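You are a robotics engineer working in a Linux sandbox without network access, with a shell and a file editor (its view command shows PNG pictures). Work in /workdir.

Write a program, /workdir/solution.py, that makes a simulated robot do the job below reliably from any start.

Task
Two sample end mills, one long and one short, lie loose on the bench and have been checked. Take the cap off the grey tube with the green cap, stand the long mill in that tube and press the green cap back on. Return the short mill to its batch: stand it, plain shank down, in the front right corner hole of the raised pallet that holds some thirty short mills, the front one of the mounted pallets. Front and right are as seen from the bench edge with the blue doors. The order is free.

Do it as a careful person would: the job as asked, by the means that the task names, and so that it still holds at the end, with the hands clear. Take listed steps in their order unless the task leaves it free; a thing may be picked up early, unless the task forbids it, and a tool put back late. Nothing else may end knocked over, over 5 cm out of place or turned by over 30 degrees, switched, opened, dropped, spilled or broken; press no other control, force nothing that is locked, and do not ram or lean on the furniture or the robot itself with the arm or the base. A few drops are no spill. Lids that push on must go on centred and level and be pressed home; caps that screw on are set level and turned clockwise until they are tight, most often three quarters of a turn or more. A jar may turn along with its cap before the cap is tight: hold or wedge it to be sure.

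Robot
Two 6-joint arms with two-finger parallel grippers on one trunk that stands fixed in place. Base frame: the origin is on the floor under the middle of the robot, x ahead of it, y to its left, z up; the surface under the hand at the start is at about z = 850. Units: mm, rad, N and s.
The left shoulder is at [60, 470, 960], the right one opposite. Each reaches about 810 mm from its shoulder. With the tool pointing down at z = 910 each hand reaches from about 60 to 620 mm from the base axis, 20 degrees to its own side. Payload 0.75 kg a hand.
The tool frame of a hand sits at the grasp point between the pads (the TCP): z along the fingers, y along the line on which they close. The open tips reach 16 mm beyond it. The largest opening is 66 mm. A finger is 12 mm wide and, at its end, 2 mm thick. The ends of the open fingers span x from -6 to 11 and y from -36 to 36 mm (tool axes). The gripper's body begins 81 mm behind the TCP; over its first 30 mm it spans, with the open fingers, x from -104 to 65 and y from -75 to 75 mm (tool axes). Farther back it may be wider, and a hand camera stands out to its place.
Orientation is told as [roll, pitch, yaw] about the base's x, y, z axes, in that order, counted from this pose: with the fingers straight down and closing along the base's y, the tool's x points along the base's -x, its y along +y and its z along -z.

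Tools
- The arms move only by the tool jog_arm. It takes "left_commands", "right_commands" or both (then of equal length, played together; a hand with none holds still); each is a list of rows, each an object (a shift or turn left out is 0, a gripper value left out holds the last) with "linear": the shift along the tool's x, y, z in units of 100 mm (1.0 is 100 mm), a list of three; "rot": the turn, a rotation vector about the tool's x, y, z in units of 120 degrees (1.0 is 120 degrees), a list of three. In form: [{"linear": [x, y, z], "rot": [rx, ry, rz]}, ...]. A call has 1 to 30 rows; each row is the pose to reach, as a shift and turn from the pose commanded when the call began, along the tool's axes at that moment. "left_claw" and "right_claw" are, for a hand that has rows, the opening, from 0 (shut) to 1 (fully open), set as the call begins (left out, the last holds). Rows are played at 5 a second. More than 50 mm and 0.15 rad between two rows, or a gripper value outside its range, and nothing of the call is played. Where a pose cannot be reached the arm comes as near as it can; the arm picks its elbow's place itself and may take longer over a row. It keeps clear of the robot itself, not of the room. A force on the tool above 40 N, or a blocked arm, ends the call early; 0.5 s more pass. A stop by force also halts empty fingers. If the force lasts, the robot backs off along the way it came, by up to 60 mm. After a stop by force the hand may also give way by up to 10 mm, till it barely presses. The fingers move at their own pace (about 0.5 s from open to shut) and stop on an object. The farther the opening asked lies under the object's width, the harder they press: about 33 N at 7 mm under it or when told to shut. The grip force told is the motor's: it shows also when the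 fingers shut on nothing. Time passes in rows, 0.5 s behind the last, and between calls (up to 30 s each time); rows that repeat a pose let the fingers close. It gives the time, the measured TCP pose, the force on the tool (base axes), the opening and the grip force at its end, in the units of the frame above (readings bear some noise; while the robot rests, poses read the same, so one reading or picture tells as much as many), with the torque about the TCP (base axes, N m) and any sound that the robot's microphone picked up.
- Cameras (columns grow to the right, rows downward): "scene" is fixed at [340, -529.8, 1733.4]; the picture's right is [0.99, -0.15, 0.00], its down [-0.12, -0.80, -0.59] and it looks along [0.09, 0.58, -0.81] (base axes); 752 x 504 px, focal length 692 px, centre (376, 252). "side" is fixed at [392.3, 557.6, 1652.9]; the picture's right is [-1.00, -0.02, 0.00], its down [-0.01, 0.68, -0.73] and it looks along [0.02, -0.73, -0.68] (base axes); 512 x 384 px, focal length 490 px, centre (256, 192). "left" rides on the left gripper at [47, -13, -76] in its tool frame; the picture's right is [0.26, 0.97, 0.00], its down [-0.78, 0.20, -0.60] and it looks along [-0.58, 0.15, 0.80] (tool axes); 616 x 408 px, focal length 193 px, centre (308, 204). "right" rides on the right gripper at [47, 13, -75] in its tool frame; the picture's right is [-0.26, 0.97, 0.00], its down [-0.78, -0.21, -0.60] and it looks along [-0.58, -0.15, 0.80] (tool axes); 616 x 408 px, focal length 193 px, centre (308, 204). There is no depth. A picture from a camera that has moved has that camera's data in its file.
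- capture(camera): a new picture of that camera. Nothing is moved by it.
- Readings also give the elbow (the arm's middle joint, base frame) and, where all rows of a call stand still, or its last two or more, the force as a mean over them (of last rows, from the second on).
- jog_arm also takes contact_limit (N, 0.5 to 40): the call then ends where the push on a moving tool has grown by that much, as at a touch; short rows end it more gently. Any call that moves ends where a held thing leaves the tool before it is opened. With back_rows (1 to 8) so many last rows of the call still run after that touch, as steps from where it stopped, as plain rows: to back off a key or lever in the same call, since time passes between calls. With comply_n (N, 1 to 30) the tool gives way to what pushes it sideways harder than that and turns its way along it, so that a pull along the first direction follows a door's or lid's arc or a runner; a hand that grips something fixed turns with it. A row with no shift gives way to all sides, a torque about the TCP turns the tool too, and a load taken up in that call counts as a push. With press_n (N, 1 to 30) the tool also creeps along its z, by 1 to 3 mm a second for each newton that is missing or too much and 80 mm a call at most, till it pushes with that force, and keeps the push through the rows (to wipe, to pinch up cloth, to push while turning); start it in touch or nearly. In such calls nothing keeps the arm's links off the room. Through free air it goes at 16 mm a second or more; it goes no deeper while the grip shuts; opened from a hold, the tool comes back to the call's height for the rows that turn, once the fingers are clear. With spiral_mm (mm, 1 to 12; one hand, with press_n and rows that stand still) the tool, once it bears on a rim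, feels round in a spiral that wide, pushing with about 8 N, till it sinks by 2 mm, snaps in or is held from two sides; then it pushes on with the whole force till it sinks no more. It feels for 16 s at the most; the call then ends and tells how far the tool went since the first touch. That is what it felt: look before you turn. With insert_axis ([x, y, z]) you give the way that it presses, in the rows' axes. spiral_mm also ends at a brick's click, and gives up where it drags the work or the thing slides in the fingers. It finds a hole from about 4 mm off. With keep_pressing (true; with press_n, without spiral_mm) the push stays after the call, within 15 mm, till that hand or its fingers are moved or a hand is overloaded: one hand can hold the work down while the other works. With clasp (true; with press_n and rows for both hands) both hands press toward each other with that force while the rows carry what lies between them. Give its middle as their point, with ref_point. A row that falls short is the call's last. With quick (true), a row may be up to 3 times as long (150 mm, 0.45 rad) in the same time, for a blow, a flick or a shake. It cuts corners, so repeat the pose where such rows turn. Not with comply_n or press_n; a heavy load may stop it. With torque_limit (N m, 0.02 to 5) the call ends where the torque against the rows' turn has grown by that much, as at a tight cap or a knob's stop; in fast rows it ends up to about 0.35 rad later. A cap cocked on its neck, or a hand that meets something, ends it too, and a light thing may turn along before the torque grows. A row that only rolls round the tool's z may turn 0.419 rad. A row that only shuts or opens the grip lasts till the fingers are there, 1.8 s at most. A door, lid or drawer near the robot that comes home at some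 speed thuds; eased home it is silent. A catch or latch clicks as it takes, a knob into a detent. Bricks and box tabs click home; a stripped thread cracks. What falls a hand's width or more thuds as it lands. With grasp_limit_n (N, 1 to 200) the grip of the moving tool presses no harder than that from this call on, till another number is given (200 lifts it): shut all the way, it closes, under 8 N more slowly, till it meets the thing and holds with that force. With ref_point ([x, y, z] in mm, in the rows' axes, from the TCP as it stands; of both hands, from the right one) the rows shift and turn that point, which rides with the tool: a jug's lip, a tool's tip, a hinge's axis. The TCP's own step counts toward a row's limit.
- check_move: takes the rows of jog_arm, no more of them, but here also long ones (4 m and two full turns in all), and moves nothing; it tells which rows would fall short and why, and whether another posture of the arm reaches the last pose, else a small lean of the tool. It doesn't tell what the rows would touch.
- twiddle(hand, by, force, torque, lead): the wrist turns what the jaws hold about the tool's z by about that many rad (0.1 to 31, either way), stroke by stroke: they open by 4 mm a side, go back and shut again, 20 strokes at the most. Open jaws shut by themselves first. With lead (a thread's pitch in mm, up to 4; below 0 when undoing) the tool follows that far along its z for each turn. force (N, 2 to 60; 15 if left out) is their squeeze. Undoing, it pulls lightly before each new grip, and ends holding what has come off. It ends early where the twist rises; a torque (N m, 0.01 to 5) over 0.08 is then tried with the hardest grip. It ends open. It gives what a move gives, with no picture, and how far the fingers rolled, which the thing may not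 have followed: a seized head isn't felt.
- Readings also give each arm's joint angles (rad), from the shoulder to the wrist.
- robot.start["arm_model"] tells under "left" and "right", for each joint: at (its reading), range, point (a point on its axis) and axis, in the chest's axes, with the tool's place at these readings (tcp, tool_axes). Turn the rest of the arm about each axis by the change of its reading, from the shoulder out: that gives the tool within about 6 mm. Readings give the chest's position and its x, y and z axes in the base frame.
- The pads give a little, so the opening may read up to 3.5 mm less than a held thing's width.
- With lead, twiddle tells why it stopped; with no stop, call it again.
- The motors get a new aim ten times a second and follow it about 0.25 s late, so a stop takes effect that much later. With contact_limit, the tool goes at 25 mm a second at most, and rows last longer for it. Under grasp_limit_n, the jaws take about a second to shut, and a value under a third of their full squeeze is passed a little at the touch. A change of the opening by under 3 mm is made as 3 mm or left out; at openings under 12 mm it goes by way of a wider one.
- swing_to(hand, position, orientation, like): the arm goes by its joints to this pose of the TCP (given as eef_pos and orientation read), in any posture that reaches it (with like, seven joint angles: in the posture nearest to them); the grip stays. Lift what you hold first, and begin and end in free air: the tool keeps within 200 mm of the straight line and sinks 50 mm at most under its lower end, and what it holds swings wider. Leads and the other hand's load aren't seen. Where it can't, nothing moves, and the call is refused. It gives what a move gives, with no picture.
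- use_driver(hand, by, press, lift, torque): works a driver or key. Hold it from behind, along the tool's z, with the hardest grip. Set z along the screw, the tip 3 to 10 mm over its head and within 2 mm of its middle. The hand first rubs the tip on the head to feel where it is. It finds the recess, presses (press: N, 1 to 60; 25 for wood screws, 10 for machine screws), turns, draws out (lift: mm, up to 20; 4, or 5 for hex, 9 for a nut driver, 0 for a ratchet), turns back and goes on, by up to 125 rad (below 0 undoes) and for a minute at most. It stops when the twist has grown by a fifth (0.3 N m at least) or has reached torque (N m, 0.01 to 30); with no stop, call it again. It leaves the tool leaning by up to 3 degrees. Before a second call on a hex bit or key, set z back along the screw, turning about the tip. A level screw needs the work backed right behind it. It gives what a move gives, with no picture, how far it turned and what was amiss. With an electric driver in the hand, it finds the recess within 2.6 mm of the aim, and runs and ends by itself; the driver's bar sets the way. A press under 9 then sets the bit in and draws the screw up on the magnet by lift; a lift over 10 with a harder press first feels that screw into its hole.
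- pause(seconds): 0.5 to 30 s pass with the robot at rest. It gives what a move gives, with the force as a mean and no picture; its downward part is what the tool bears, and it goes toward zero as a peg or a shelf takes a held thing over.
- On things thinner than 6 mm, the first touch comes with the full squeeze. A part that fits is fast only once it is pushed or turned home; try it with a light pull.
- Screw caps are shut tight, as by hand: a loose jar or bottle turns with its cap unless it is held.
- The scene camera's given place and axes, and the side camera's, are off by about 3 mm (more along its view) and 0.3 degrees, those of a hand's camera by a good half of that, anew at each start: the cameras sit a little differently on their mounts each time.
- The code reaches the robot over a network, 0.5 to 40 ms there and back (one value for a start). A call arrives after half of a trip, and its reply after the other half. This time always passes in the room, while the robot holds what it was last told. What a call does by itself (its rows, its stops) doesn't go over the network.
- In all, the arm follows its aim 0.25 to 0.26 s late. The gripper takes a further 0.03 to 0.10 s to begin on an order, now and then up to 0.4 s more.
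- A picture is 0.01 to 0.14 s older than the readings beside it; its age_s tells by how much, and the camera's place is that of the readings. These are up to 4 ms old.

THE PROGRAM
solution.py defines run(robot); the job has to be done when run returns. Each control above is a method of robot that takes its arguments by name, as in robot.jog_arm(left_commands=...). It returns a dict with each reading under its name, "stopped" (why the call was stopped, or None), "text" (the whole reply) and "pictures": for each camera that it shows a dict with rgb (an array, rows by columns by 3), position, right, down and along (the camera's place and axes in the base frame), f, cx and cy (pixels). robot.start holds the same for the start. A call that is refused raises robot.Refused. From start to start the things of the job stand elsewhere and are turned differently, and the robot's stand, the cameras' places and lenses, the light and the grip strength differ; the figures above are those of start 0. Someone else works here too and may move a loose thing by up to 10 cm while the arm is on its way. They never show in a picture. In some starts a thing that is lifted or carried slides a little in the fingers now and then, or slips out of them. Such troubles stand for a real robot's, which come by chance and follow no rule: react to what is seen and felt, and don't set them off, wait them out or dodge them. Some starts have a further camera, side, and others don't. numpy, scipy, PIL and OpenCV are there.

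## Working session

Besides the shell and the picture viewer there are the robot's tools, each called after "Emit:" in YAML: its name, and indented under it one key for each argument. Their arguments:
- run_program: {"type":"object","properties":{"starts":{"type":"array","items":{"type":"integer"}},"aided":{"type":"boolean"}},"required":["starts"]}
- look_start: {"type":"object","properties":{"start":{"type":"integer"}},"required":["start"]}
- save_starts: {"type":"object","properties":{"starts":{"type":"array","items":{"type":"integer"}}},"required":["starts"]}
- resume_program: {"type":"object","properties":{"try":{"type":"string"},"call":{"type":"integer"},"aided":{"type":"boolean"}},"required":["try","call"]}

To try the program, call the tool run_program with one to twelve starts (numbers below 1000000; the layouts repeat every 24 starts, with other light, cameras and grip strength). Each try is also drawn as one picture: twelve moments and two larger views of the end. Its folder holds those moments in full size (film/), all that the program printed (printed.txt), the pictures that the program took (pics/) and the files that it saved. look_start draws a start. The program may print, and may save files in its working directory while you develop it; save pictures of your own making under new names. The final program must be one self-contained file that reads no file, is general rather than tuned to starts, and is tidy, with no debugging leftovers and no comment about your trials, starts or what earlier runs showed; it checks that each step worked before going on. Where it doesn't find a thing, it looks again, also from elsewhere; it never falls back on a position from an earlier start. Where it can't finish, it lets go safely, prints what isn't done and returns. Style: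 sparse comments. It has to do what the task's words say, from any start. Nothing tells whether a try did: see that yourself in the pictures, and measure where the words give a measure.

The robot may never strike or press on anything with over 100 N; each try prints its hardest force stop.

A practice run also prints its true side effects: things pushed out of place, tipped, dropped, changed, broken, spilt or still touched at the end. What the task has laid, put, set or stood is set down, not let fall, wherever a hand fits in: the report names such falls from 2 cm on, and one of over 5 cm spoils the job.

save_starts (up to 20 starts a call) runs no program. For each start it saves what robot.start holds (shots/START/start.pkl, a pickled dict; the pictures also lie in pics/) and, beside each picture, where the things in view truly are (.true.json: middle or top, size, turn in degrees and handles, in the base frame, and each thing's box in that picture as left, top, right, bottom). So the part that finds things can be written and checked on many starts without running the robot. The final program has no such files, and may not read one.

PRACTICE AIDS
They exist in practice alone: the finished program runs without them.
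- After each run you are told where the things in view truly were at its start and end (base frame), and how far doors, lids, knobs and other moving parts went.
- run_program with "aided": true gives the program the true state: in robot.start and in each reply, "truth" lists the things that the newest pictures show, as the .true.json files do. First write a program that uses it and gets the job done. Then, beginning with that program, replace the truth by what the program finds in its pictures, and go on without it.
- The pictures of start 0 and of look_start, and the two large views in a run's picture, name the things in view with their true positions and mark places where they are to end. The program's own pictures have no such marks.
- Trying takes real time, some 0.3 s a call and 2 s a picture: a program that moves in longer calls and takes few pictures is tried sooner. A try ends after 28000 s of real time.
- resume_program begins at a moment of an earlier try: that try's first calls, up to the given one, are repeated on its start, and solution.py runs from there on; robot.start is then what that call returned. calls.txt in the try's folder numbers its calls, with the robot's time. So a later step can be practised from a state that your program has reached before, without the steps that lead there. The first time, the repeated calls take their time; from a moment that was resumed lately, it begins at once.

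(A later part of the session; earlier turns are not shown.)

```bash
cd /workdir && ls && wc -l src/*.py
```

```text
base.py
build.py
cal.pkl
cal2.pkl
cal3.pkl
crop.py
dev
e1.py
e2.py
e3.py
lib.py
mont.py
pal.py
pics
runs
said.sh
shots
show.py
sim.py
solution.py
src
start0
summ.py
t1.py
t10.py
t11.py
t12.py
t13.py
t14.py
t15.py
t16.py
t17.py
t18.py
t19.py
t2.py
t20.py
t21.py
t22.py
t23.py
t24.py
t25.py
t26.py
t27.py
t28.py
t29.py
t3.py
t30.py
t31.py
t32.py
t33.py
t34.py
t35.py
t36.py
t37.py
t38.py
t39.py
t4.py
t40.py
t41.py
t42.py
t43.py
t44.py
t45.py
t5.py
t6.py
t7.py
t8.py
t9.py
v
vt.py
  143 src/a_geometry.py
  126 src/b_pallet.py
  137 src/c_kinematics.py
  252 src/d_arm.py
  105 src/e_calibrate.py
  217 src/f_sight.py
  171 src/g_bench.py
  235 src/h_handling.py
  262 src/i_job.py
 1648 total
```

```bash
cd /workdir && cat src/d_arm.py src/g_bench.py
```

```text
# ---- Moving an arm. Places are in the pallet's frame, with heights as in the base frame.

USUAL_PALLET = np.array([631.0, -107.0, 0.0])
SWEEP = np.array([500, 500, 400, 130, 200, 100])
STIFFNESS = np.array([200, 265, 400, 100, 300, 100]) * 1000.0    # N mm per rad


def tool_axes(orientation):
    return Rotation.from_euler("xyz", orientation).as_matrix() @ DOWN


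class Arm:
    """One arm. Its joints sag and stick, so each is commanded ahead of where it is to be."""

    def __init__(self, robot, side):
        self.robot, self.side, self.other = robot, side, None
        self.nominal = Model(side, np.zeros(17))
        self.model = Model(side, np.r_[-USUAL_PALLET, np.zeros(14)])
        self.parked = np.array([0.2 * SIGNS[side][0], -0.35, 1.55, 0, 1.6, 0])
        self.holds, self.load = None, NOTHING    # what it holds, and that as spheres in the tool's frame
        self.tip, self.dip = TCP, 0.0            # a held mill's shank end, and the fingers' dip when it is upright
        self.random = np.random.default_rng(1)
        self.read(robot.start)
        self.command, self.still, self.heard = None, True, ""
        camera, hand = View.of(robot.start["pictures"][side]), Chain(self.nominal, self.q)
        self.mount = hand.local(camera.p), hand.R.T @ camera.R

    def read(self, reply):
        q = np.array(reply[self.side + "_joint angles"])[[0, 1, 3, 4, 5, 6]] * SIGNS[self.side]
        self.q = self.sharpened(q, np.array(reply[self.side + "_eef_pos"]), tool_axes(reply[self.side + "_orientation"]))
        self.width = reply[self.side + "_grip_width"]
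        self.force = np.array(reply[self.side + "_ft_force"])

    def sharpened(self, q, p, R):
        """Joint readings corrected by a reading of the pose, which has more digits."""
        hand, weight = Chain(self.nominal, q), np.array([0.006] * 3 + [1] * 3)
        rows = np.vstack([hand.jacobian(hand.p) * weight[:, None], 0.5 * np.eye(6)])
        miss = np.r_[p - hand.p, turn_of(R @ hand.R.T)] * weight
        return q + np.linalg.lstsq(rows, np.r_[miss, np.zeros(6)], rcond=None)[0]

    def call(self, control, **arguments):
        reply = getattr(self.robot, control)(**arguments)
        self.read(reply)
        self.other.read(reply)
        self.still = self.other.still = control == "pause"
        self.heard += "".join(line for line in reply["text"].splitlines() if line.startswith("heard"))
        return reply["stopped"]

    def hand(self, q=None):
        return Chain(self.model, self.q if q is None else q)

    def camera(self, q, model=None):
        model = model or self.model
        hand = Chain(model, q)
        return hand.point(self.mount[0] + model.camera_shift), hand.R @ model.camera_turn @ self.mount[1]

    def look(self):
        if not self.still:
            self.call("pause", seconds=0.5)
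        view = View.of(self.robot.capture(camera=self.side)["pictures"][self.side])
        R = view.R @ self.mount[1].T
        self.q = self.sharpened(self.q, view.p - R @ self.mount[0], R)
        return view.placed(*self.camera(self.q))

    def spheres(self, q=None, width=None):
        return self.hand(q).spheres(np.vstack([self.load, hand_spheres(self.width if width is None else width)]))

    def clearance(self, q, things=(), width=None, touching=False):
        """The least distance, for each posture, from the furniture, the given things and the robot itself.
        If touching, the fingertips and the load may be at the bench."""
        spheres = self.spheres(q, width)
        aloft = spheres[..., len(self.load) + 8 if touching else 0:-7, :]
        return np.min([gap_to_furniture(spheres), gap_between(spheres, np.vstack([self.other.spheres(), *things])),
                       gap_between(spheres[..., :-16, :], spheres[..., -12:, :]) + 20,
                       (aloft[..., 2] - aloft[..., 3]).min(axis=-1) - BENCH], axis=0)

    def route(self, goal, things, margin):
        """Postures to pass on a clear way to the goal, found by growing a tree of them from either end."""
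        ends = self.clearance(np.array([self.q, goal]), things)
        need = min(margin, *(ends - 0.25 * np.abs(ends) - 1))

        def clear(a, b):
            return self.clearance(np.linspace(a, b, int(np.linalg.norm((b - a) * SWEEP) / 15) + 2), things).min() >= need

        def nearest(ways, q):
            return min(ways, key=lambda way: np.linalg.norm((way[-1] - q) * SWEEP))
        trees, way = ([[self.q]], [[goal]]), [self.q, goal] if clear(self.q, goal) else None
        for attempt in range(1500):
            if way:
                break
            grown, facing = trees[attempt % 2], trees[1 - attempt % 2]
            aim = self.q + self.random.random() * (goal - self.q) + self.random.normal(0, 1, 6) * 130 / SWEEP
            branch = nearest(grown, aim)
            q = branch[-1] + (aim - branch[-1]) * min(1, self.random.uniform(20, 150) / np.linalg.norm((aim - branch[-1]) * SWEEP))
            if workable(q, least_bend=0.3) and clear(branch[-1], q):
                grown.append(branch + [q])
                if clear(q, nearest(facing, q)[-1]):
                    way = (grown[-1] + nearest(facing, q)[::-1])[::-1 if attempt % 2 else 1]
        if way is None:
            raise Trouble("no clear way for the %s arm" % self.side)
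        short = way[:1]
        while len(way) > 1:
            way = way[next((i for i in range(len(way) - 1, 1, -1) if clear(way[0], way[i])), 1):]
            short.append(way[0])
        return short[1:]

    def swing(self, command):
        hand, like = Chain(self.nominal, command), command * SIGNS[self.side]
        try:
            stopped = self.call("swing_to", hand=self.side, position=hand.p.tolist(), like=np.insert(like, 2, 0).tolist(),
                                orientation=Rotation.from_matrix(hand.R @ DOWN).as_euler("xyz").tolist())
        except self.robot.Refused as refusal:
            return str(refusal)
        self.command = None if stopped else command
        return stopped

    def rest(self):
        """Commands the arm to stay where it is, without pushing."""
        command = self.ahead(self.q)
        if self.command is not None:
            self.send([command])
            return
        self.swing(command)
        self.command = command

    def ahead(self, q, sense=0):
        """The command that holds the joints at q while they turn in this sense."""
        hand = Chain(self.nominal, q)
        upper, fore, tool = np.diff([hand.shoulder, hand.elbow, hand.wrist, hand.p], axis=0) @ heading(q[0]) / 1000
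        lever = upper + 0.73 * fore + 0.06 * tool
        sag = np.array([0, 62 * lever, 25.4 * (fore + 0.25 * tool), 0, 13.5 * tool, 0])
        friction = np.array([2.3, 7.1 + 34.7 * abs(lever), 8.1, 3, 4.3, 3])
        return q + (sense * friction - sag) / 1000

    def travel(self, goal, things, margin=25):
        """Goes through free air to a posture."""
        for via in self.route(goal, things, margin):
            start = self.q
            for q in np.linspace(start, via, int(np.abs((via - start) * [2, 2, 1.5, 1, 1, 0.6]).max() / 0.8) + 2)[1:]:
                if stopped := self.swing(np.clip(self.ahead(q, np.sign(np.round(q - self.q, 2))), LOW, HIGH)):
                    self.rest()
                    raise Trouble("the %s arm was stopped on its way: %s" % (self.side, stopped))
        self.rest()

    def send(self, commands, width=None, **options):
        """Plays joint commands as rows."""
        if self.command is None:
            self.rest()
        dense = []
        for a, b in zip([self.command, *commands], commands):
            ends = Chain(self.nominal, np.array([a, b]))
            rows = max(np.linalg.norm(ends.p[1] - ends.p[0]) / 40, np.linalg.norm(turn_of(ends.R[0].T @ ends.R[1])) / 0.12)
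            dense += list(np.linspace(a, b, int(rows) + 2)[1:])
        if width is not None:
            options[self.side + "_claw"] = float(np.clip(width / WIDEST, 0, 1))
        for first in range(0, len(dense), 30):
            part = np.array(dense[first:first + 30])
            start, poses = Chain(self.nominal, self.command), Chain(self.nominal, part)
            rows = [{"linear": (start.local(p) / 100).tolist(), "rot": (turn_of(start.R.T @ R) / np.radians(120)).tolist()}
                    for p, R in zip(poses.p, poses.R)]
            stopped = self.call("jog_arm", **{self.side + "_commands": rows}, **options)
            self.command = None if stopped else part[-1]
            if stopped:
                return stopped
        return None

    def path(self, p, R, at=TCP, loose=False, step=20.0, start=None):
        """Postures along the straight way of the tool's point `at` to p, or None."""
        q = self.q if start is None else start
        hand = self.hand(q)
        here, swivel = hand.point(at), turn_of(R @ hand.R.T)
        count = int(max(np.linalg.norm(p - here) / step, np.linalg.norm(swivel) / 0.08)) + 1
        path = []
        for share in np.arange(1, count + 1) / count:
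            q = self.model.solve(here + share * (p - here), turn(share * swivel) @ hand.R, q, at, loose)
            if not workable(q, 0.01, 0.35):
                return None
            path.append(q)

    def follow(self, path):
        """Runs along postures and then takes the strain off the joints."""
        aim, sense, commands = self.q, np.zeros(6), []
        for q in path:
            moves = np.abs(q - aim) > 0.0007
            sense = np.where(moves, np.sign(q - aim), sense)
            commands = commands or [self.ahead(aim, sense)]
            aim = np.where(moves, q, aim)
            commands.append(self.ahead(aim, sense))
        stopped = self.send(commands + [commands[-1], self.ahead(aim)])
        if stopped:
            self.rest()
            raise Trouble("the %s arm was stopped: %s" % (self.side, stopped))

    def move(self, p, R, at=TCP, loose=False, step=20.0, within=None):
        """Goes straight to a pose; with `within` it corrects till it is that near. Gives what is left."""
        aim = p
        for attempt in range(5 if within else 1):
            path = self.path(aim, R, at, loose, step)
            if path is None:
                raise Trouble("out of the %s arm's reach" % self.side)
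            self.follow(path)
            left = p - self.hand().point(at)
            if (np.abs(left) < np.multiply(within or 0, [1, 1, 2])).all():
                break
            aim = aim + np.clip(0.5 * left, -1, 1) * (attempt > 0)
        return left

    def push(self, anchor, at, force):
        """Pushes with the tool's point `at`, such that the hand stays in the anchor posture if it is held there."""
        hand = self.hand(anchor)
        torque = force @ hand.jacobian(hand.point(at))[:3]
        return self.send([self.ahead(anchor, np.tanh(torque / 300)) + torque / STIFFNESS] * 3)

    def grip(self, width, **options):
        """Sets the opening, 0 to hold, and gives the opening reached."""
        if self.command is None:
            self.rest()
        if width == 0 or abs(width - self.width) > 2:
            self.send([self.command] * 4, width, **options)
        return self.width

    def park(self, things):
        if np.abs(self.q - self.parked).max() > 0.1:
            self.travel(self.parked, things, 35)

    def facing(self, p, dip, at=TCP):
        """The posture, or None, that has the tool's point `at` at p and the fingers pointing away from the shoulder."""
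        R = aimed(bearing(p - self.model.shoulder), dip)
        for q in self.model.postures(p - R @ at, R)[:1]:
            q = self.model.solve(p, R, np.r_[q[:3], 0, np.pi / 2 + dip - q[1] - q[2], 0], at, loose=True)
            return q if workable(q) else None
        return None

    def in_view(self, q, points):
        """The share of the points that the camera would see past the fingers."""
        x, y, z = (self.hand(q).local(points) - self.mount[0]).T
        return np.mean((x > -0.42 * z) & (x < 0.15 * z) & (np.abs(y) < z))

    def viewpoints(self, target, rise, far, count, aside=0.0, yaws=None):
        """Random postures in which the camera looks down on a target, past the fingers."""
        u, found = self.random.uniform, []
        yaws = yaws or bearing(target - self.model.shoulder) + np.array([-1.1, 1.1])
        for _ in range(count):
            angle = u(*rise)
            sight = heading(u(*yaws)) * np.cos(angle) - Z * np.sin(angle)
            inside = [u(-0.2, -0.05), u(-aside, aside), 1]
            R = axes(sight, X) @ about_z(u(-np.pi, np.pi)) @ axes(inside, X).T
            found += filter(workable, self.model.postures(target - sight * u(*far) - R @ self.mount[0], R))
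        return np.array([q for q in found if q[2] > 0.8 and abs(q[3]) < 1.6 and q[4] > -0.8]).reshape(-1, 6)


# ---- What lies where, and how it can be taken.

MILL_PINCH, CAP_PINCH, TUBE_PINCH = 13.3 * Z, 12.0 * Z, 3.0 * Z    # where the fingers hold each, in the tool's frame
HEAD = {SHORT: 37.0, LONG: 13.0}                                   # from a mill's cutter end to the fingers
HOLD_HEIGHT, CAP_DIP, MILL_DIP = BENCH + 85, 0.9, 0.5
NAMES = {SHORT: "short mill", LONG: "long mill", "tube": "tube", "cap": "cap"}

Mill = collections.namedtuple("Mill", "middle along sure")    # along points to the shank end
Grasp = collections.namedtuple("Grasp", "gap p R out before q")


def mill_spheres(middle, along, length):
    return rod_spheres(middle - along * length / 2, middle + along * length / 2, MILL_R + 1)


def tube_spheres(foot):
    return rod_spheres(at_height(foot, BENCH + 12), at_height(foot, BENCH + TUBE_H - 8), CAP_R + 1)


def best_grasp(arm, options, at, width, things, loose=False):
    """The option (posture, way out, cost) with the most room round it, or None."""
    rated = []
    for q, out, cost in options:
        if workable(q, least_bend=0.6):
            hand = arm.hand(q)
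            way = arm.path(hand.point(at) + out, hand.R, at, loose, start=q)
            if way is not None:
                gap = arm.clearance(np.vstack([q, way]), things, width, touching=True).min()
                rated.append((min(gap, 22) - cost, Grasp(gap, hand.point(at), hand.R, out, way[-1], q)))
    return max((r for r in rated if r[1].gap > 6), key=lambda r: r[0], default=(0, None))[1]


def plan_mill(arm, length, mill, things, dips=(0.5, 0.6, 0.4, 0.3, 0.2)):
    """A grasp from above. Once the mill stands on its shank, the fingers point `dip` below level."""
    p, options = mill.middle + mill.along * (HEAD[length] - length / 2), []
    for dip in dips:
        R = axes(mill.along * np.sin(dip) - Z * np.cos(dip), mill.along)
        for q in arm.model.postures(p - R @ MILL_PINCH, R):
            if abs(q[3]) < 1.7 and q[4] > 0.3:
                options += [(q, out, 25 * abs(dip - MILL_DIP) + cost) for out, cost in ((50 * Z, 0), (-60 * R[:, 2], 4))]
    return best_grasp(arm, options, MILL_PINCH, 28, things)


def plan_tube(arm, foot, things):
    p = at_height(foot, HOLD_HEIGHT)
    out = -55 * heading(bearing(p - arm.model.shoulder))
    options = [(arm.facing(p, dip, TUBE_PINCH), out, 20 * dip) for dip in (0.15, 0.25, 0.35)]
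    return best_grasp(arm, options, TUBE_PINCH, WIDEST, things, True)


def plan_cap(arm, middle, things):
    return best_grasp(arm, [(arm.facing(middle + Z, CAP_DIP, CAP_PINCH), 45 * Z, 0)], CAP_PINCH, 52, things, True)


@contextlib.contextmanager
def supposing(arm, q):
    """For planning: the arm counts as standing in a posture."""
    now, arm.q = arm.q, q
    try:
        yield
    finally:
        arm.q = now


class Bench:
    """The places of the loose things, as the hands' cameras have seen them."""

    def __init__(self, left, right):
        self.left, self.right = left, right
        self.places = {}     # tube: its foot; cap: its middle; a mill's length: a Mill
        self.holder = None   # the arm that holds the tube

    def things(self, *but):
        found = [] if "tube" in self.places else [ANYWHERE]
        for name, place in self.places.items():
            if name in but or name == "cap" and place[2] > BENCH + 30:
                continue
            found.append(tube_spheres(place) if name == "tube" else np.r_[place, 18][None] if name == "cap"
                         else mill_spheres(place.middle, place.along, name))
        return found

    def observe(self, arm):
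        """Takes a picture and notes what it shows. Gives the names of these things."""
        view, seen = arm.look(), {}
        for length, (middle, along, sure) in spot_mills(view).items():
            old = self.places.get(length)
            if old and np.linalg.norm(middle - old.middle) < 7 and abs(along @ old.along) > 0.99:
                sure += old.sure * np.sign(along @ old.along)
            seen[length] = Mill(middle, along * np.copysign(1, sure), abs(sure))
        if (cap := spot_cap(view)) is not None:
            seen["cap"] = cap
            if cap[2] > BENCH + 30 and not self.holder:
                seen["tube"] = at_height(cap, BENCH)
        self.places.update(seen)
        debug("sees", arm.side, {k: np.hstack(v) for k, v in seen.items()})
        return set(seen)

    def good_viewpoints(self, arm, spot, far, extent):
        """Postures from which the stretch of `extent` to either side of a spot is seen, as far as it can be."""
        found = arm.viewpoints(spot, (1.1, 1.55), far, 400)
        found = found[arm.clearance(found, self.things(), WIDEST) > 25]
        blockers = arm.other.spheres()
        if spot[2] < BENCH + 30 and "tube" in self.places:
            blockers = np.vstack([blockers, tube_spheres(self.places["tube"])])
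        points, shares = spot + np.outer([-1, 0, 1], extent), []
        for q in found[:120]:
            rays = np.linspace(points, [arm.camera(q)[0]] * 3, 16).reshape(-1, 3)
            shares.append(arm.in_view(q, points) + (gap_between(np.insert(rays, 3, 10, axis=1), blockers) > 0))
        return [q for q, share in zip(found, shares) if share == max(shares)]

    def look_at(self, spot, far, first=None, extent=TCP):
        """Looks down on a spot from a new place. Gives the names of the things seen."""
        first = first or (self.right if spot[1] < 130 else self.left)
        for arm in [self.holder.other] if self.holder else [first, first.other]:
            with supposing(arm.other, arm.other.q if self.holder else arm.other.parked):
                found = self.good_viewpoints(arm, spot, far, extent)
            if found:
                if not self.holder:
                    arm.other.park(self.things())
                arm.grip(WIDEST)
                arm.travel(min(found[:12], key=lambda q: np.linalg.norm((q - arm.q) * SWEEP)), self.things())
                return self.observe(arm)
        return set()

    def spot_of(self, name):
        place = self.places[name]
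        return at_height(place, ON_TUBE) if name == "tube" else place if name == "cap" else place.middle

    def search(self, name):
        """Looks for a thing where it was last, then all over the bench."""
        last = self.spot_of(name) if name in self.places else np.array([-230, 120, BENCH])
        spots = [np.array([x, y, BENCH]) for x in (-280, -150) for y in range(-210, 560, 120)]
        spots.sort(key=lambda spot: np.linalg.norm(spot - last))
        for spot in [last] + spots + spots[:8]:
            if name in self.look_at(spot, (280, 340)):
                return
        raise Trouble("the %s was not found" % NAMES[name])

    def locate(self, name, arm=None):
        """Has a close look at a thing. For a mill it goes on till it is clear which end is the shank."""
        for _ in range(8):
            if name not in self.places:
                self.search(name)
            mill = name in (SHORT, LONG) and self.places[name]
            if name not in self.look_at(self.spot_of(name), (170, 240), arm, mill.along * (name / 2 + 16) if mill else TCP):
                self.search(name)
            elif not mill or self.places[name].sure > 1:
                return
        raise Trouble("the %s was not seen well enough" % NAMES[name])

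    def suits(self, foot, mills, room):
        """Whether the arms have room for the work on the tube and on these mills if the tube stands at a place."""
        left, right = self.left, self.right

        def mill_plans(arm, length):
            things = self.things(length, "tube") + [tube_spheres(foot)]
            return [plan_mill(arm, length, self.places[length], things)] if length in mills and length in self.places else []
        with supposing(left, left.parked), supposing(right, right.parked):
            hold = plan_tube(right, foot, self.things("tube"))
            if not hold or hold.q[2] < 0.9:
                return False
            plans = [hold] + mill_plans(right, SHORT)
            with supposing(right, hold.q):
                plans += [plan_cap(left, at_height(foot, ON_TUBE), self.things("tube"))] + mill_plans(left, LONG)
        return all(plan and plan.gap > room for plan in plans)

    def free_spots(self, near, z):
        """Places on the clear part of the bench, the nearest first."""
        return sorted(level_grid(-300, -110, -150, 420, z, 30).reshape(-1, 3), key=lambda p: np.linalg.norm((p - near)[:2]))
```

```bash
cd /workdir && cat src/h_handling.py
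```

```text
# ---- Taking things up and putting them down.

HELD_WIDTH = {SHORT: (7, 12), LONG: (7, 12), "tube": (23, 31), "cap": (28, 35)}


def in_finger_plane(dip):
    """The direction, in the tool's frame, that points down when the fingers point `dip` below level."""
    return np.array([np.cos(dip), 0, np.sin(dip)])


def still_holds(arm):
    return arm.holds is not None and arm.width > HELD_WIDTH[arm.holds][0]


def check_hold(arm):
    if not still_holds(arm):
        raise Trouble("the %s slipped out of the fingers" % NAMES[arm.holds])


def close_on(arm, name):
    least, most = HELD_WIDTH[name]
    if not least < arm.grip(0) < most:
        raise Trouble("the fingers missed the %s" % NAMES[name])
    arm.holds = name


def let_go(arm, width, out):
    arm.grip(width)
    arm.holds, arm.load = None, NOTHING
    arm.move(arm.hand().p + out, arm.hand().R, loose=True)


def note_held_mill(arm, tip, axis):
    arm.tip, arm.dip = tip, np.arctan2(axis[2], axis[0])
    arm.load = mill_spheres(tip - axis * arm.holds / 2, axis, arm.holds)


def see_held_mill(arm, before, with_end=True):
    """Measures a held mill with the other hand's camera, which has taken the picture `before` without it."""
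    view = arm.other.look()
    check_hold(arm)
    hand, axis = arm.hand(), in_finger_plane(arm.dip)
    reach = (arm.tip - MILL_PINCH) @ axis
    score, top, way, end = find_bar(view, change(view, before, hand.point(arm.tip)), hand.point(arm.tip - reach * axis),
                                    hand.R @ axis, hand.R @ np.cross(axis, Y), (max(12, reach - 70), reach - 12), 5, 0.3)
    debug("held", arm.holds, hand.local(top + way * end) - arm.tip, np.degrees(way @ hand.R @ np.cross(axis, Y)), score, end - reach)
    if score < 0.25:
        raise Trouble("the %s was not seen in the fingers" % NAMES[arm.holds])
    note_held_mill(arm, hand.local(top + way * (end if with_end else reach)), way @ hand.R)


def stand_over(arm, p, within=None, tilt=0.0):
    """Brings the held mill's shank end to p, the mill upright or tilted to the arm's left. Gives what is left."""
    yaw = bearing(p - arm.model.shoulder)
    left = arm.move(p, turn(-tilt * heading(yaw)) @ aimed(yaw, arm.dip), arm.tip, True, 10, within)
    check_hold(arm)
    return left


class Handling(Bench):
    def __init__(self, left, right):
        super().__init__(left, right)
        self.way_back = None      # the arm that first shifted the tube, and from where
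        self.sight_error = None   # how far the holder's camera sees the tube from where its fingers have it

    def take_mill(self, arm, length):
        self.locate(length, arm)
        if not plan_mill(arm, length, self.places[length], self.things(length)):
            self.make_room((length, LONG))
            if self.holder is arm:
                self.release_tube()
            self.locate(length, arm)
        along = self.places[length].along
        grasp = plan_mill(arm, length, self.places[length], self.things(length))
        if not grasp:
            raise Trouble("there is no room to take the %s" % NAMES[length])
        arm.grip(28)
        arm.travel(grasp.before, self.things())
        arm.move(grasp.p + 14 * unit(grasp.out), grasp.R, MILL_PINCH, within=1.5)
        p = refind_mill(arm.look(), grasp.p, along, HEAD[length])
        if p is None:
            raise Trouble("the %s is not where it was" % NAMES[length])
        high = -arm.move(p - 4 * Z, grasp.R, MILL_PINCH, step=8)[2] - 4
        debug("mill", p - grasp.p, arm.hand().point(MILL_PINCH) - p)
        if high > 5:
            raise Trouble("the fingers met something over the %s" % NAMES[length])
        close_on(arm, length)
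        pinch = MILL_PINCH + Z @ grasp.R + (p - arm.hand().point(MILL_PINCH)) @ along * along @ grasp.R
        note_held_mill(arm, pinch + (length - HEAD[length]) * along @ grasp.R, along @ grasp.R)
        arm.move(p + grasp.out, grasp.R, MILL_PINCH, step=12)
        check_hold(arm)

    def take_cap(self):
        """Shuts the left fingers on the cap, on the tube or on the bench."""
        left, middle = self.left, self.places["cap"]
        grasp = plan_cap(left, middle, self.things("cap", "tube" if middle[2] > BENCH + 30 else None))
        if not grasp:
            raise Trouble("there is no room to take the cap")
        left.grip(52)
        left.travel(grasp.before, self.things())
        for height, within in ((16, 1.2), (1, 0.8)):
            middle, seen = fit_cap(left.look(), middle, slack=(4, 4, 1.5))
            debug("cap", middle, seen)
            if seen < 0.45:
                raise Trouble("the cap is not where it was")
            left.move(middle + height * Z, grasp.R, CAP_PINCH, True, 10, within)
        close_on(left, "cap")
        left.load = np.r_[CAP_PINCH, 18][None]

    def lay_down(self, arm, near):
        """Puts the held mill or cap on a free place of the bench."""
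        name = arm.holds
        load, arm.load = arm.load, NOTHING
        for spot in self.free_spots(near, ON_BENCH if name == "cap" else BENCH + MILL_R):
            if name == "cap":
                place, room = spot, np.r_[spot, 45][None]
                grasp = plan_cap(arm, spot, self.things(name))
            else:
                place, room = Mill(spot, X, 0), mill_spheres(spot, X, name) + [0, 0, 0, 25]
                grasp = plan_mill(arm, name, place, self.things(name), [np.clip(arm.dip, 0, 0.62)])
            if grasp and grasp.gap > 20 and gap_between(room, np.vstack(self.things(name))) > 0:
                break
        else:
            arm.load = load
            raise Trouble("there is no room to put the %s down" % NAMES[name])
        arm.load, at = load, CAP_PINCH if name == "cap" else MILL_PINCH
        arm.travel(grasp.before, self.things(name))
        arm.move(grasp.p + 12 * unit(grasp.out), grasp.R, at, name == "cap")
        check_hold(arm)
        arm.move(grasp.p - 5 * Z, grasp.R, at, name == "cap", step=8)
        self.places[name] = place
        let_go(arm, 52 if name == "cap" else 28, grasp.out)

    def take_tube(self, arm):
        self.locate("tube", arm)
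        grasp = plan_tube(arm, self.places["tube"], self.things("tube"))
        if not grasp:
            raise Trouble("there is no room to take the tube")
        arm.travel(grasp.before, self.things())
        cap = self.spot_of("tube")
        for back, within in ((grasp.out / 2, 1.5), (0, 0.8)):
            if not cap_is_at(arm.look(), cap):
                raise Trouble("the tube is not where it was")
            arm.move(grasp.p + back, grasp.R, TUBE_PINCH, True, 10, within)
        self.grip_tube(arm)
        cap = arm.hand().point(self.foot) + (ON_TUBE - BENCH) * Z
        self.sight_error = (fit_cap(arm.look(), cap, slack=(2, 2, 1))[0] - cap) @ arm.hand().R
        debug("held tube", cap, self.sight_error)

    def grip_tube(self, arm):
        """Shuts the fingers on the standing tube and notes its foot and axis in the tool's frame."""
        close_on(arm, "tube")
        hand = arm.hand()
        middle = hand.point(hand.local(at_height(self.places["tube"], hand.p[2])) * [1, 0, 1])
        self.holder, self.places["tube"] = arm, at_height(middle, BENCH)
        self.foot, self.upright = hand.local(self.places["tube"]), Z @ hand.R

    def rim(self):
        """The middle of the held tube's rim, and its axis."""
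        hand = self.holder.hand()
        return hand.point(self.foot + self.upright * TUBE_H), hand.R @ self.upright

    def release_tube(self):
        arm, self.holder = self.holder, None
        let_go(arm, WIDEST, -55 * unit(arm.hand().R[:, 2] * [1, 1, 0]))

    def shift_tube(self, arm, goal):
        """Carries the tube just above the bench and stands it at the goal, still holding it."""
        if self.holder is arm.other:
            self.release_tube()
        if not self.holder:
            self.take_tube(arm)
        arm.other.park(self.things())
        start, upright = self.places["tube"], arm.hand().R
        self.way_back = self.way_back or (arm, start)
        try:
            for p, step in ((start + 7 * Z, 10), (goal + 7 * Z, 5), (goal - 3 * Z, 5)):
                arm.move(p, upright, self.foot, True, step)
                check_hold(arm)
        finally:
            self.places["tube"] = at_height(arm.hand().point(self.foot), BENCH)
            if self.places.get("cap", TCP)[2] > BENCH + 30:
                self.places["cap"] = self.spot_of("tube")
        arm.grip(36)
        self.grip_tube(arm)

    def make_room(self, mills):
        """Shifts the tube to the nearest place that suits."""
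        foot, lying = self.places["tube"], np.vstack([[0, 0, 0, 0], *self.things("tube")])
        least = min(10, gap_between(tube_spheres(foot), lying) - 1)
        for spot in self.free_spots(foot, BENCH):
            way = np.vstack([tube_spheres(p) for p in np.linspace(foot, spot, 12)])
            if gap_between(way, lying) > least and self.suits(spot, mills, 14):
                for arm in [self.holder] if self.holder else [self.right, self.left]:
                    with supposing(arm.other, arm.other.parked):
                        can = all(plan_tube(arm, p, self.things("tube")) for p in np.linspace(foot, spot, 4))
                    if can:
                        return self.shift_tube(arm, spot)
        raise Trouble("there is no better place for the tube")

    def free_hands(self):
        """After a mishap: lifts the hands clear and puts down what they still hold, but for the tube."""
        if self.holder and not still_holds(self.holder):
            self.release_tube()
        for arm in (self.left, self.right):
            if arm is self.holder:
                continue
            if not still_holds(arm):
                arm.holds, arm.load = None, NOTHING
                arm.grip(min(arm.width + 18, WIDEST))
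            hand = arm.hand()
            lowest = arm.spheres()[:-14, 2].min()
            for rise in (np.clip(PLATE + 20 - lowest, 0, 170 if arm.holds == LONG else 60), 40, 15):
                if lowest < PLATE + 20 and (path := arm.path(hand.p + rise * Z, hand.R, loose=True)) is not None:
                    arm.follow(path)
                    break
            if arm.holds:
                self.lay_down(arm, np.array([-230, 270 if arm is self.left else -40, 0]))

    def persist(self, count, step, *arguments):
        """Does a step, and after a mishap frees the hands and begins it again."""
        for left in reversed(range(count)):
            try:
                return step(*arguments)
            except Trouble as trouble:
                print(trouble)
                for _ in range(3):
                    with contextlib.suppress(Trouble):
                        self.free_hands()
                        break
                if not left:
                    raise
        return None
```

```bash
cd /workdir && cat src/i_job.py
```

```text
# ---- The job.

HOLE = PLATE * Z
ENTRY_TILT = 0.18


class Job(Handling):
    def __init__(self, left, right):
        super().__init__(left, right)
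        self.offset = np.zeros(3)   # how far the left camera sees the rim from where the right arm has it

    def survey(self):
        for name in ("tube", SHORT, LONG):
            if name not in self.places:
                self.search(name)

    def watch_hole(self, hover):
        """Brings the left camera to where it sees the hole from beside the right hand. Gives its view."""
        left = self.left
        across = bearing(HOLE - self.right.model.shoulder) - np.pi / 2
        found = left.viewpoints(HOLE + 40 * Z, (0.4, 0.7), (180, 230), 400, yaws=(across - 0.05, across + 0.35))
        gaps = left.clearance(found, self.things(), WIDEST)
        with supposing(self.right, hover):
            found = found[np.minimum(gaps, left.clearance(found, (), WIDEST)) > 28]
        if not len(found):
            raise Trouble("the left camera has no view of the hole")
        left.travel(min(found, key=lambda q: np.linalg.norm((q - left.q) * SWEEP)), self.things())
        return left.look()

    def enter_hole(self, before):
        """Sets the tilted mill's low edge into the hole, draws it against the wall and stands it up."""
        right = self.right
        ahead = heading(bearing(HOLE - right.model.shoulder))
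        aside = np.cross(Z, ahead)
        for a, b in ((0, 0), (-2, 0), (2, 0), (0, -3), (-3, 2), (3, 2)):
            aim = HOLE + a * ahead + b * aside
            see_held_mill(right, before)
            stand_over(right, aim - 3 * aside + 8 * Z, (1, 1, 1.5), ENTRY_TILT)
            stand_over(right, aim - 3 * aside - 2 * Z, tilt=ENTRY_TILT)
            stand_over(right, aim + 11 * aside - 1.5 * ahead - 5 * Z, tilt=ENTRY_TILT)
            short = stand_over(right, aim + 5 * aside - 1.5 * ahead - 11 * Z, tilt=0.7 * ENTRY_TILT)
            tip = right.hand().point(right.tip)
            debug("in", short, tip - HOLE)
            if short[2] > -6 and np.hypot(*tip[:2]) < 6 and stand_over(right, at_height(tip, PLATE - 17))[2] > -6:
                return
            stand_over(right, at_height(tip, PLATE + 12))
            stand_over(right, HOLE + 30 * Z)
        raise Trouble("the short mill did not go into its hole")

    def return_short_mill(self):
        left, right = self.left, self.right
        self.take_mill(right, SHORT)
        hover = right.facing(HOLE + 30 * Z, right.dip, right.tip)
        if hover is None:
            raise Trouble("the hole is out of reach")
        before = self.watch_hole(hover)
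        right.travel(hover, self.things(SHORT))
        try:
            self.enter_hole(before)
            short = stand_over(right, at_height(right.hand().point(right.tip), PLATE - HOLE_DEPTH - 4))
            debug("down", short)
        except Trouble:
            if still_holds(right):
                raise
        let_go(right, 22, -45 * right.hand().R[:, 2])
        view = left.look()
        score, foot, _, end = find_bar(view, change(view, before, HOLE + 30 * Z), HOLE + 8 * Z, Z,
                                       heading(bearing(HOLE - right.model.shoulder)), (0, 36), 5, 0.1)
        debug("stands", score, foot - HOLE, end)
        if score < 0.3 or np.hypot(*foot[:2]) > 4 or abs(end + 8 + HOLE_DEPTH - SHORT) > 12:
            raise Trouble("the short mill is not seen standing in its hole")
        del self.places[SHORT]

    def hold_tube(self):
        if not self.holder:
            self.locate("tube")
        if not self.suits(self.places["tube"], (LONG,), 6):
            self.make_room((LONG,))
        if self.holder is self.left:
            self.release_tube()
        if not self.holder:
            self.take_tube(self.right)

    def see_rim(self, view):
        """Whether the left camera's view shows the open tube."""
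        rim, axis = self.rim()
        middle, seen = fit_rim(view, rim + self.offset, axis)
        debug("rim", rim, middle - rim, seen)
        if seen > 0.7:
            self.offset = middle - rim
        return seen > 0.7

    def pull_cap(self):
        """Pulls harder step by step, while the right hand holds the tube down, till the cap comes off."""
        left, right = self.left, self.right
        self.take_cap()
        below, above = right.q, left.q
        for force in range(6, 36, 3):
            right.push(below, TUBE_PINCH, -Z * min(force + 4, 28))
            left.push(above, CAP_PINCH, Z * force)
            apart = left.hand().p[2] - left.hand(above).p[2] - right.hand().p[2] + right.hand(below).p[2]
            debug("pull", force, apart, left.width)
            if apart > 9:
                break
        left.rest()
        right.rest()
        if apart <= 9:
            let_go(left, 52, 45 * Z)
            raise Trouble("the cap did not come off")
        left.move(at_height(left.hand(above).point(CAP_PINCH), ON_TUBE + 38), left.hand(above).R, CAP_PINCH, True)
        check_hold(left)
        if not self.see_rim(left.look()):
            raise Trouble("the open tube is not seen")
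        self.lay_down(left, self.places["tube"] + [20, 110, 0])

    def open_tube(self):
        if self.holder:
            self.locate("cap", self.holder.other)
        if not self.holder or self.places["cap"][2] > BENCH + 30:
            self.hold_tube()
            self.places["cap"] = self.spot_of("tube")
            self.pull_cap()

    def insert_long_mill(self):
        left, right = self.left, self.right
        self.take_mill(left, LONG)
        before = right.look()
        rim, axis = self.rim()
        mouth = rim + self.offset
        hover = left.facing(mouth + 30 * Z, left.dip, left.tip)
        if hover is None:
            raise Trouble("the tube is out of reach")
        left.travel(hover, self.things(LONG))
        try:
            self.enter_tube(before)
        except Trouble:
            if still_holds(left):
                raise
        let_go(left, 18, 40 * Z)
        if not mill_shows_through(right.look(), before, *self.rim()):
            raise Trouble("the long mill is not seen in the tube")
        del self.places[LONG]

    def enter_tube(self, before):
        left = self.left
        for _ in range(4):
            aside = unit(left.hand().R[:, 1] * [1, 1, 0])
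            mouth = self.rim()[0] + aside * (self.offset @ aside)
            see_held_mill(left, before)
            stand_over(left, mouth + 10 * Z, (1.5, 1.5, 2))
            see_held_mill(left, before, with_end=False)
            stand_over(left, mouth + 6 * Z)
            short = stand_over(left, mouth - 12 * Z)
            debug("into tube", short)
            if short[2] > -7:
                short = stand_over(left, mouth - (np.linalg.norm(left.tip - MILL_PINCH) - 3) * Z)
                debug("down", short)
                if short[2] > -15:
                    return
            stand_over(left, mouth + 30 * Z)
        raise Trouble("the long mill did not go into the tube")

    def cap_error(self, held):
        """Where the held cap's middle is from that of the rim. Each camera tells the part across its sight."""
        left, right = self.left, self.right
        near, far = left.look(), right.look()
        check_hold(left)
        rim, axis = self.rim()
        middle, as_seen = left.hand().point(held), right.hand().R @ self.sight_error
        own, own_seen = fit_cap(near, middle, slack=(3, 3, 3), reaches=(6, 3, 2))
        mouth, rim_seen = fit_rim(near, rim + self.offset, axis, (1, 1, 1))
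        other, other_seen = fit_cap(far, own - self.offset + as_seen, slack=(2, 2, 2))
        debug("err", own - mouth, other - rim - as_seen, own - middle, mouth - rim - self.offset, np.array([own_seen, rim_seen, other_seen]))
        if own_seen < 0.35:
            raise Trouble("the cap sits askew in the fingers")
        across = [unit(np.cross(axis, rim - view.p)) for view in (near, far)]
        upward = unit(np.cross(rim - near.p, across[0]))
        return np.linalg.solve([*across, upward],
                               [across[0] @ (own - mouth), across[1] @ (other - rim - as_seen), upward @ (own - mouth)])

    def close_tube(self):
        left = self.left
        self.locate("cap", left)
        self.take_cap()
        left.move(left.hand().p + 45 * Z, left.hand().R, loose=True)
        check_hold(left)
        held = left.hand().local(fit_cap(left.look(), left.hand().point(CAP_PINCH), slack=(3, 3, 3))[0])
        rim, axis = self.rim()
        hover = left.facing(rim + self.offset + 35 * Z, CAP_DIP, held)
        if hover is None:
            raise Trouble("the tube is out of reach")
        left.travel(hover, self.things("cap"))
        self.see_rim(left.look())
        R = left.hand().R
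        for _ in range(4):
            for step in range(5):
                off = self.cap_error(held)
                lateral = np.linalg.norm(np.cross(off, axis))
                if lateral < 0.7 and off @ axis < CAP_H + 4 or step == 4:
                    break
                left.move(left.hand().point(held) - off + (CAP_H / 2 + 6) * axis, R, held, True, 10, (0.5, 0.5, 1.2))
            short = left.move(left.hand().point(held) - off - 2 * axis, R, held, True, 4)
            debug("on", off, short)
            if short[2] > -4:
                break
            left.move(left.hand().point(held) + 8 * axis, R, held, True, 10)
        else:
            raise Trouble("the cap did not go on")
        self.press_cap(held, axis)

    def press_cap(self, held, axis):
        left = self.left
        anchor, left.heard = left.q, ""
        for force in range(6, 35, 4):
            if left.push(anchor, held, -axis * force) or "snap" in left.heard:
                break
        left.rest()
        debug("pressed", force, left.heard)
        if "snap" not in left.heard:
            raise Trouble("the cap did not snap home")
        let_go(left, 52, 45 * Z)
        middle, seen = fit_cap(left.look(), self.rim()[0] + self.offset - (CAP_OVERLAP - CAP_H / 2) * axis, slack=(2, 2, 2))
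        debug("closed", middle - self.rim()[0] - self.offset, seen)
        if seen < 0.45:
            raise Trouble("the cap is not seen on the tube")
        self.places["cap"] = self.spot_of("tube")

    def pack_long_mill(self):
        self.persist(5, self.open_tube)
        try:
            self.persist(6, self.insert_long_mill)
        finally:
            self.persist(6, self.close_tube)

    def tidy_up(self):
        if self.way_back and np.linalg.norm(self.way_back[1] - self.places["tube"]) > 20:
            self.persist(3, self.shift_tube, *self.way_back)

    def withdraw(self):
        if self.holder:
            self.release_tube()
        for arm in (self.left, self.right):
            arm.park(self.things())


def run(robot):
    try:
        job = Job(*calibrated_arms(robot))
    except Trouble as trouble:
        print("Not done: neither mill was put away, since %s." % trouble)
        return
    steps = (("finding the things", job.survey, 2), ("returning the short mill", job.return_short_mill, 6),
             ("packing the long mill", job.pack_long_mill, 1), ("putting the tube back", job.tidy_up, 1),
             ("withdrawing the hands", job.withdraw, 3))
    for name, step, count in steps:
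        try:
            job.persist(count, step)
        except Trouble as trouble:
            print("Not done: %s, since %s." % (name, trouble))
        debug("done", name, job)
```

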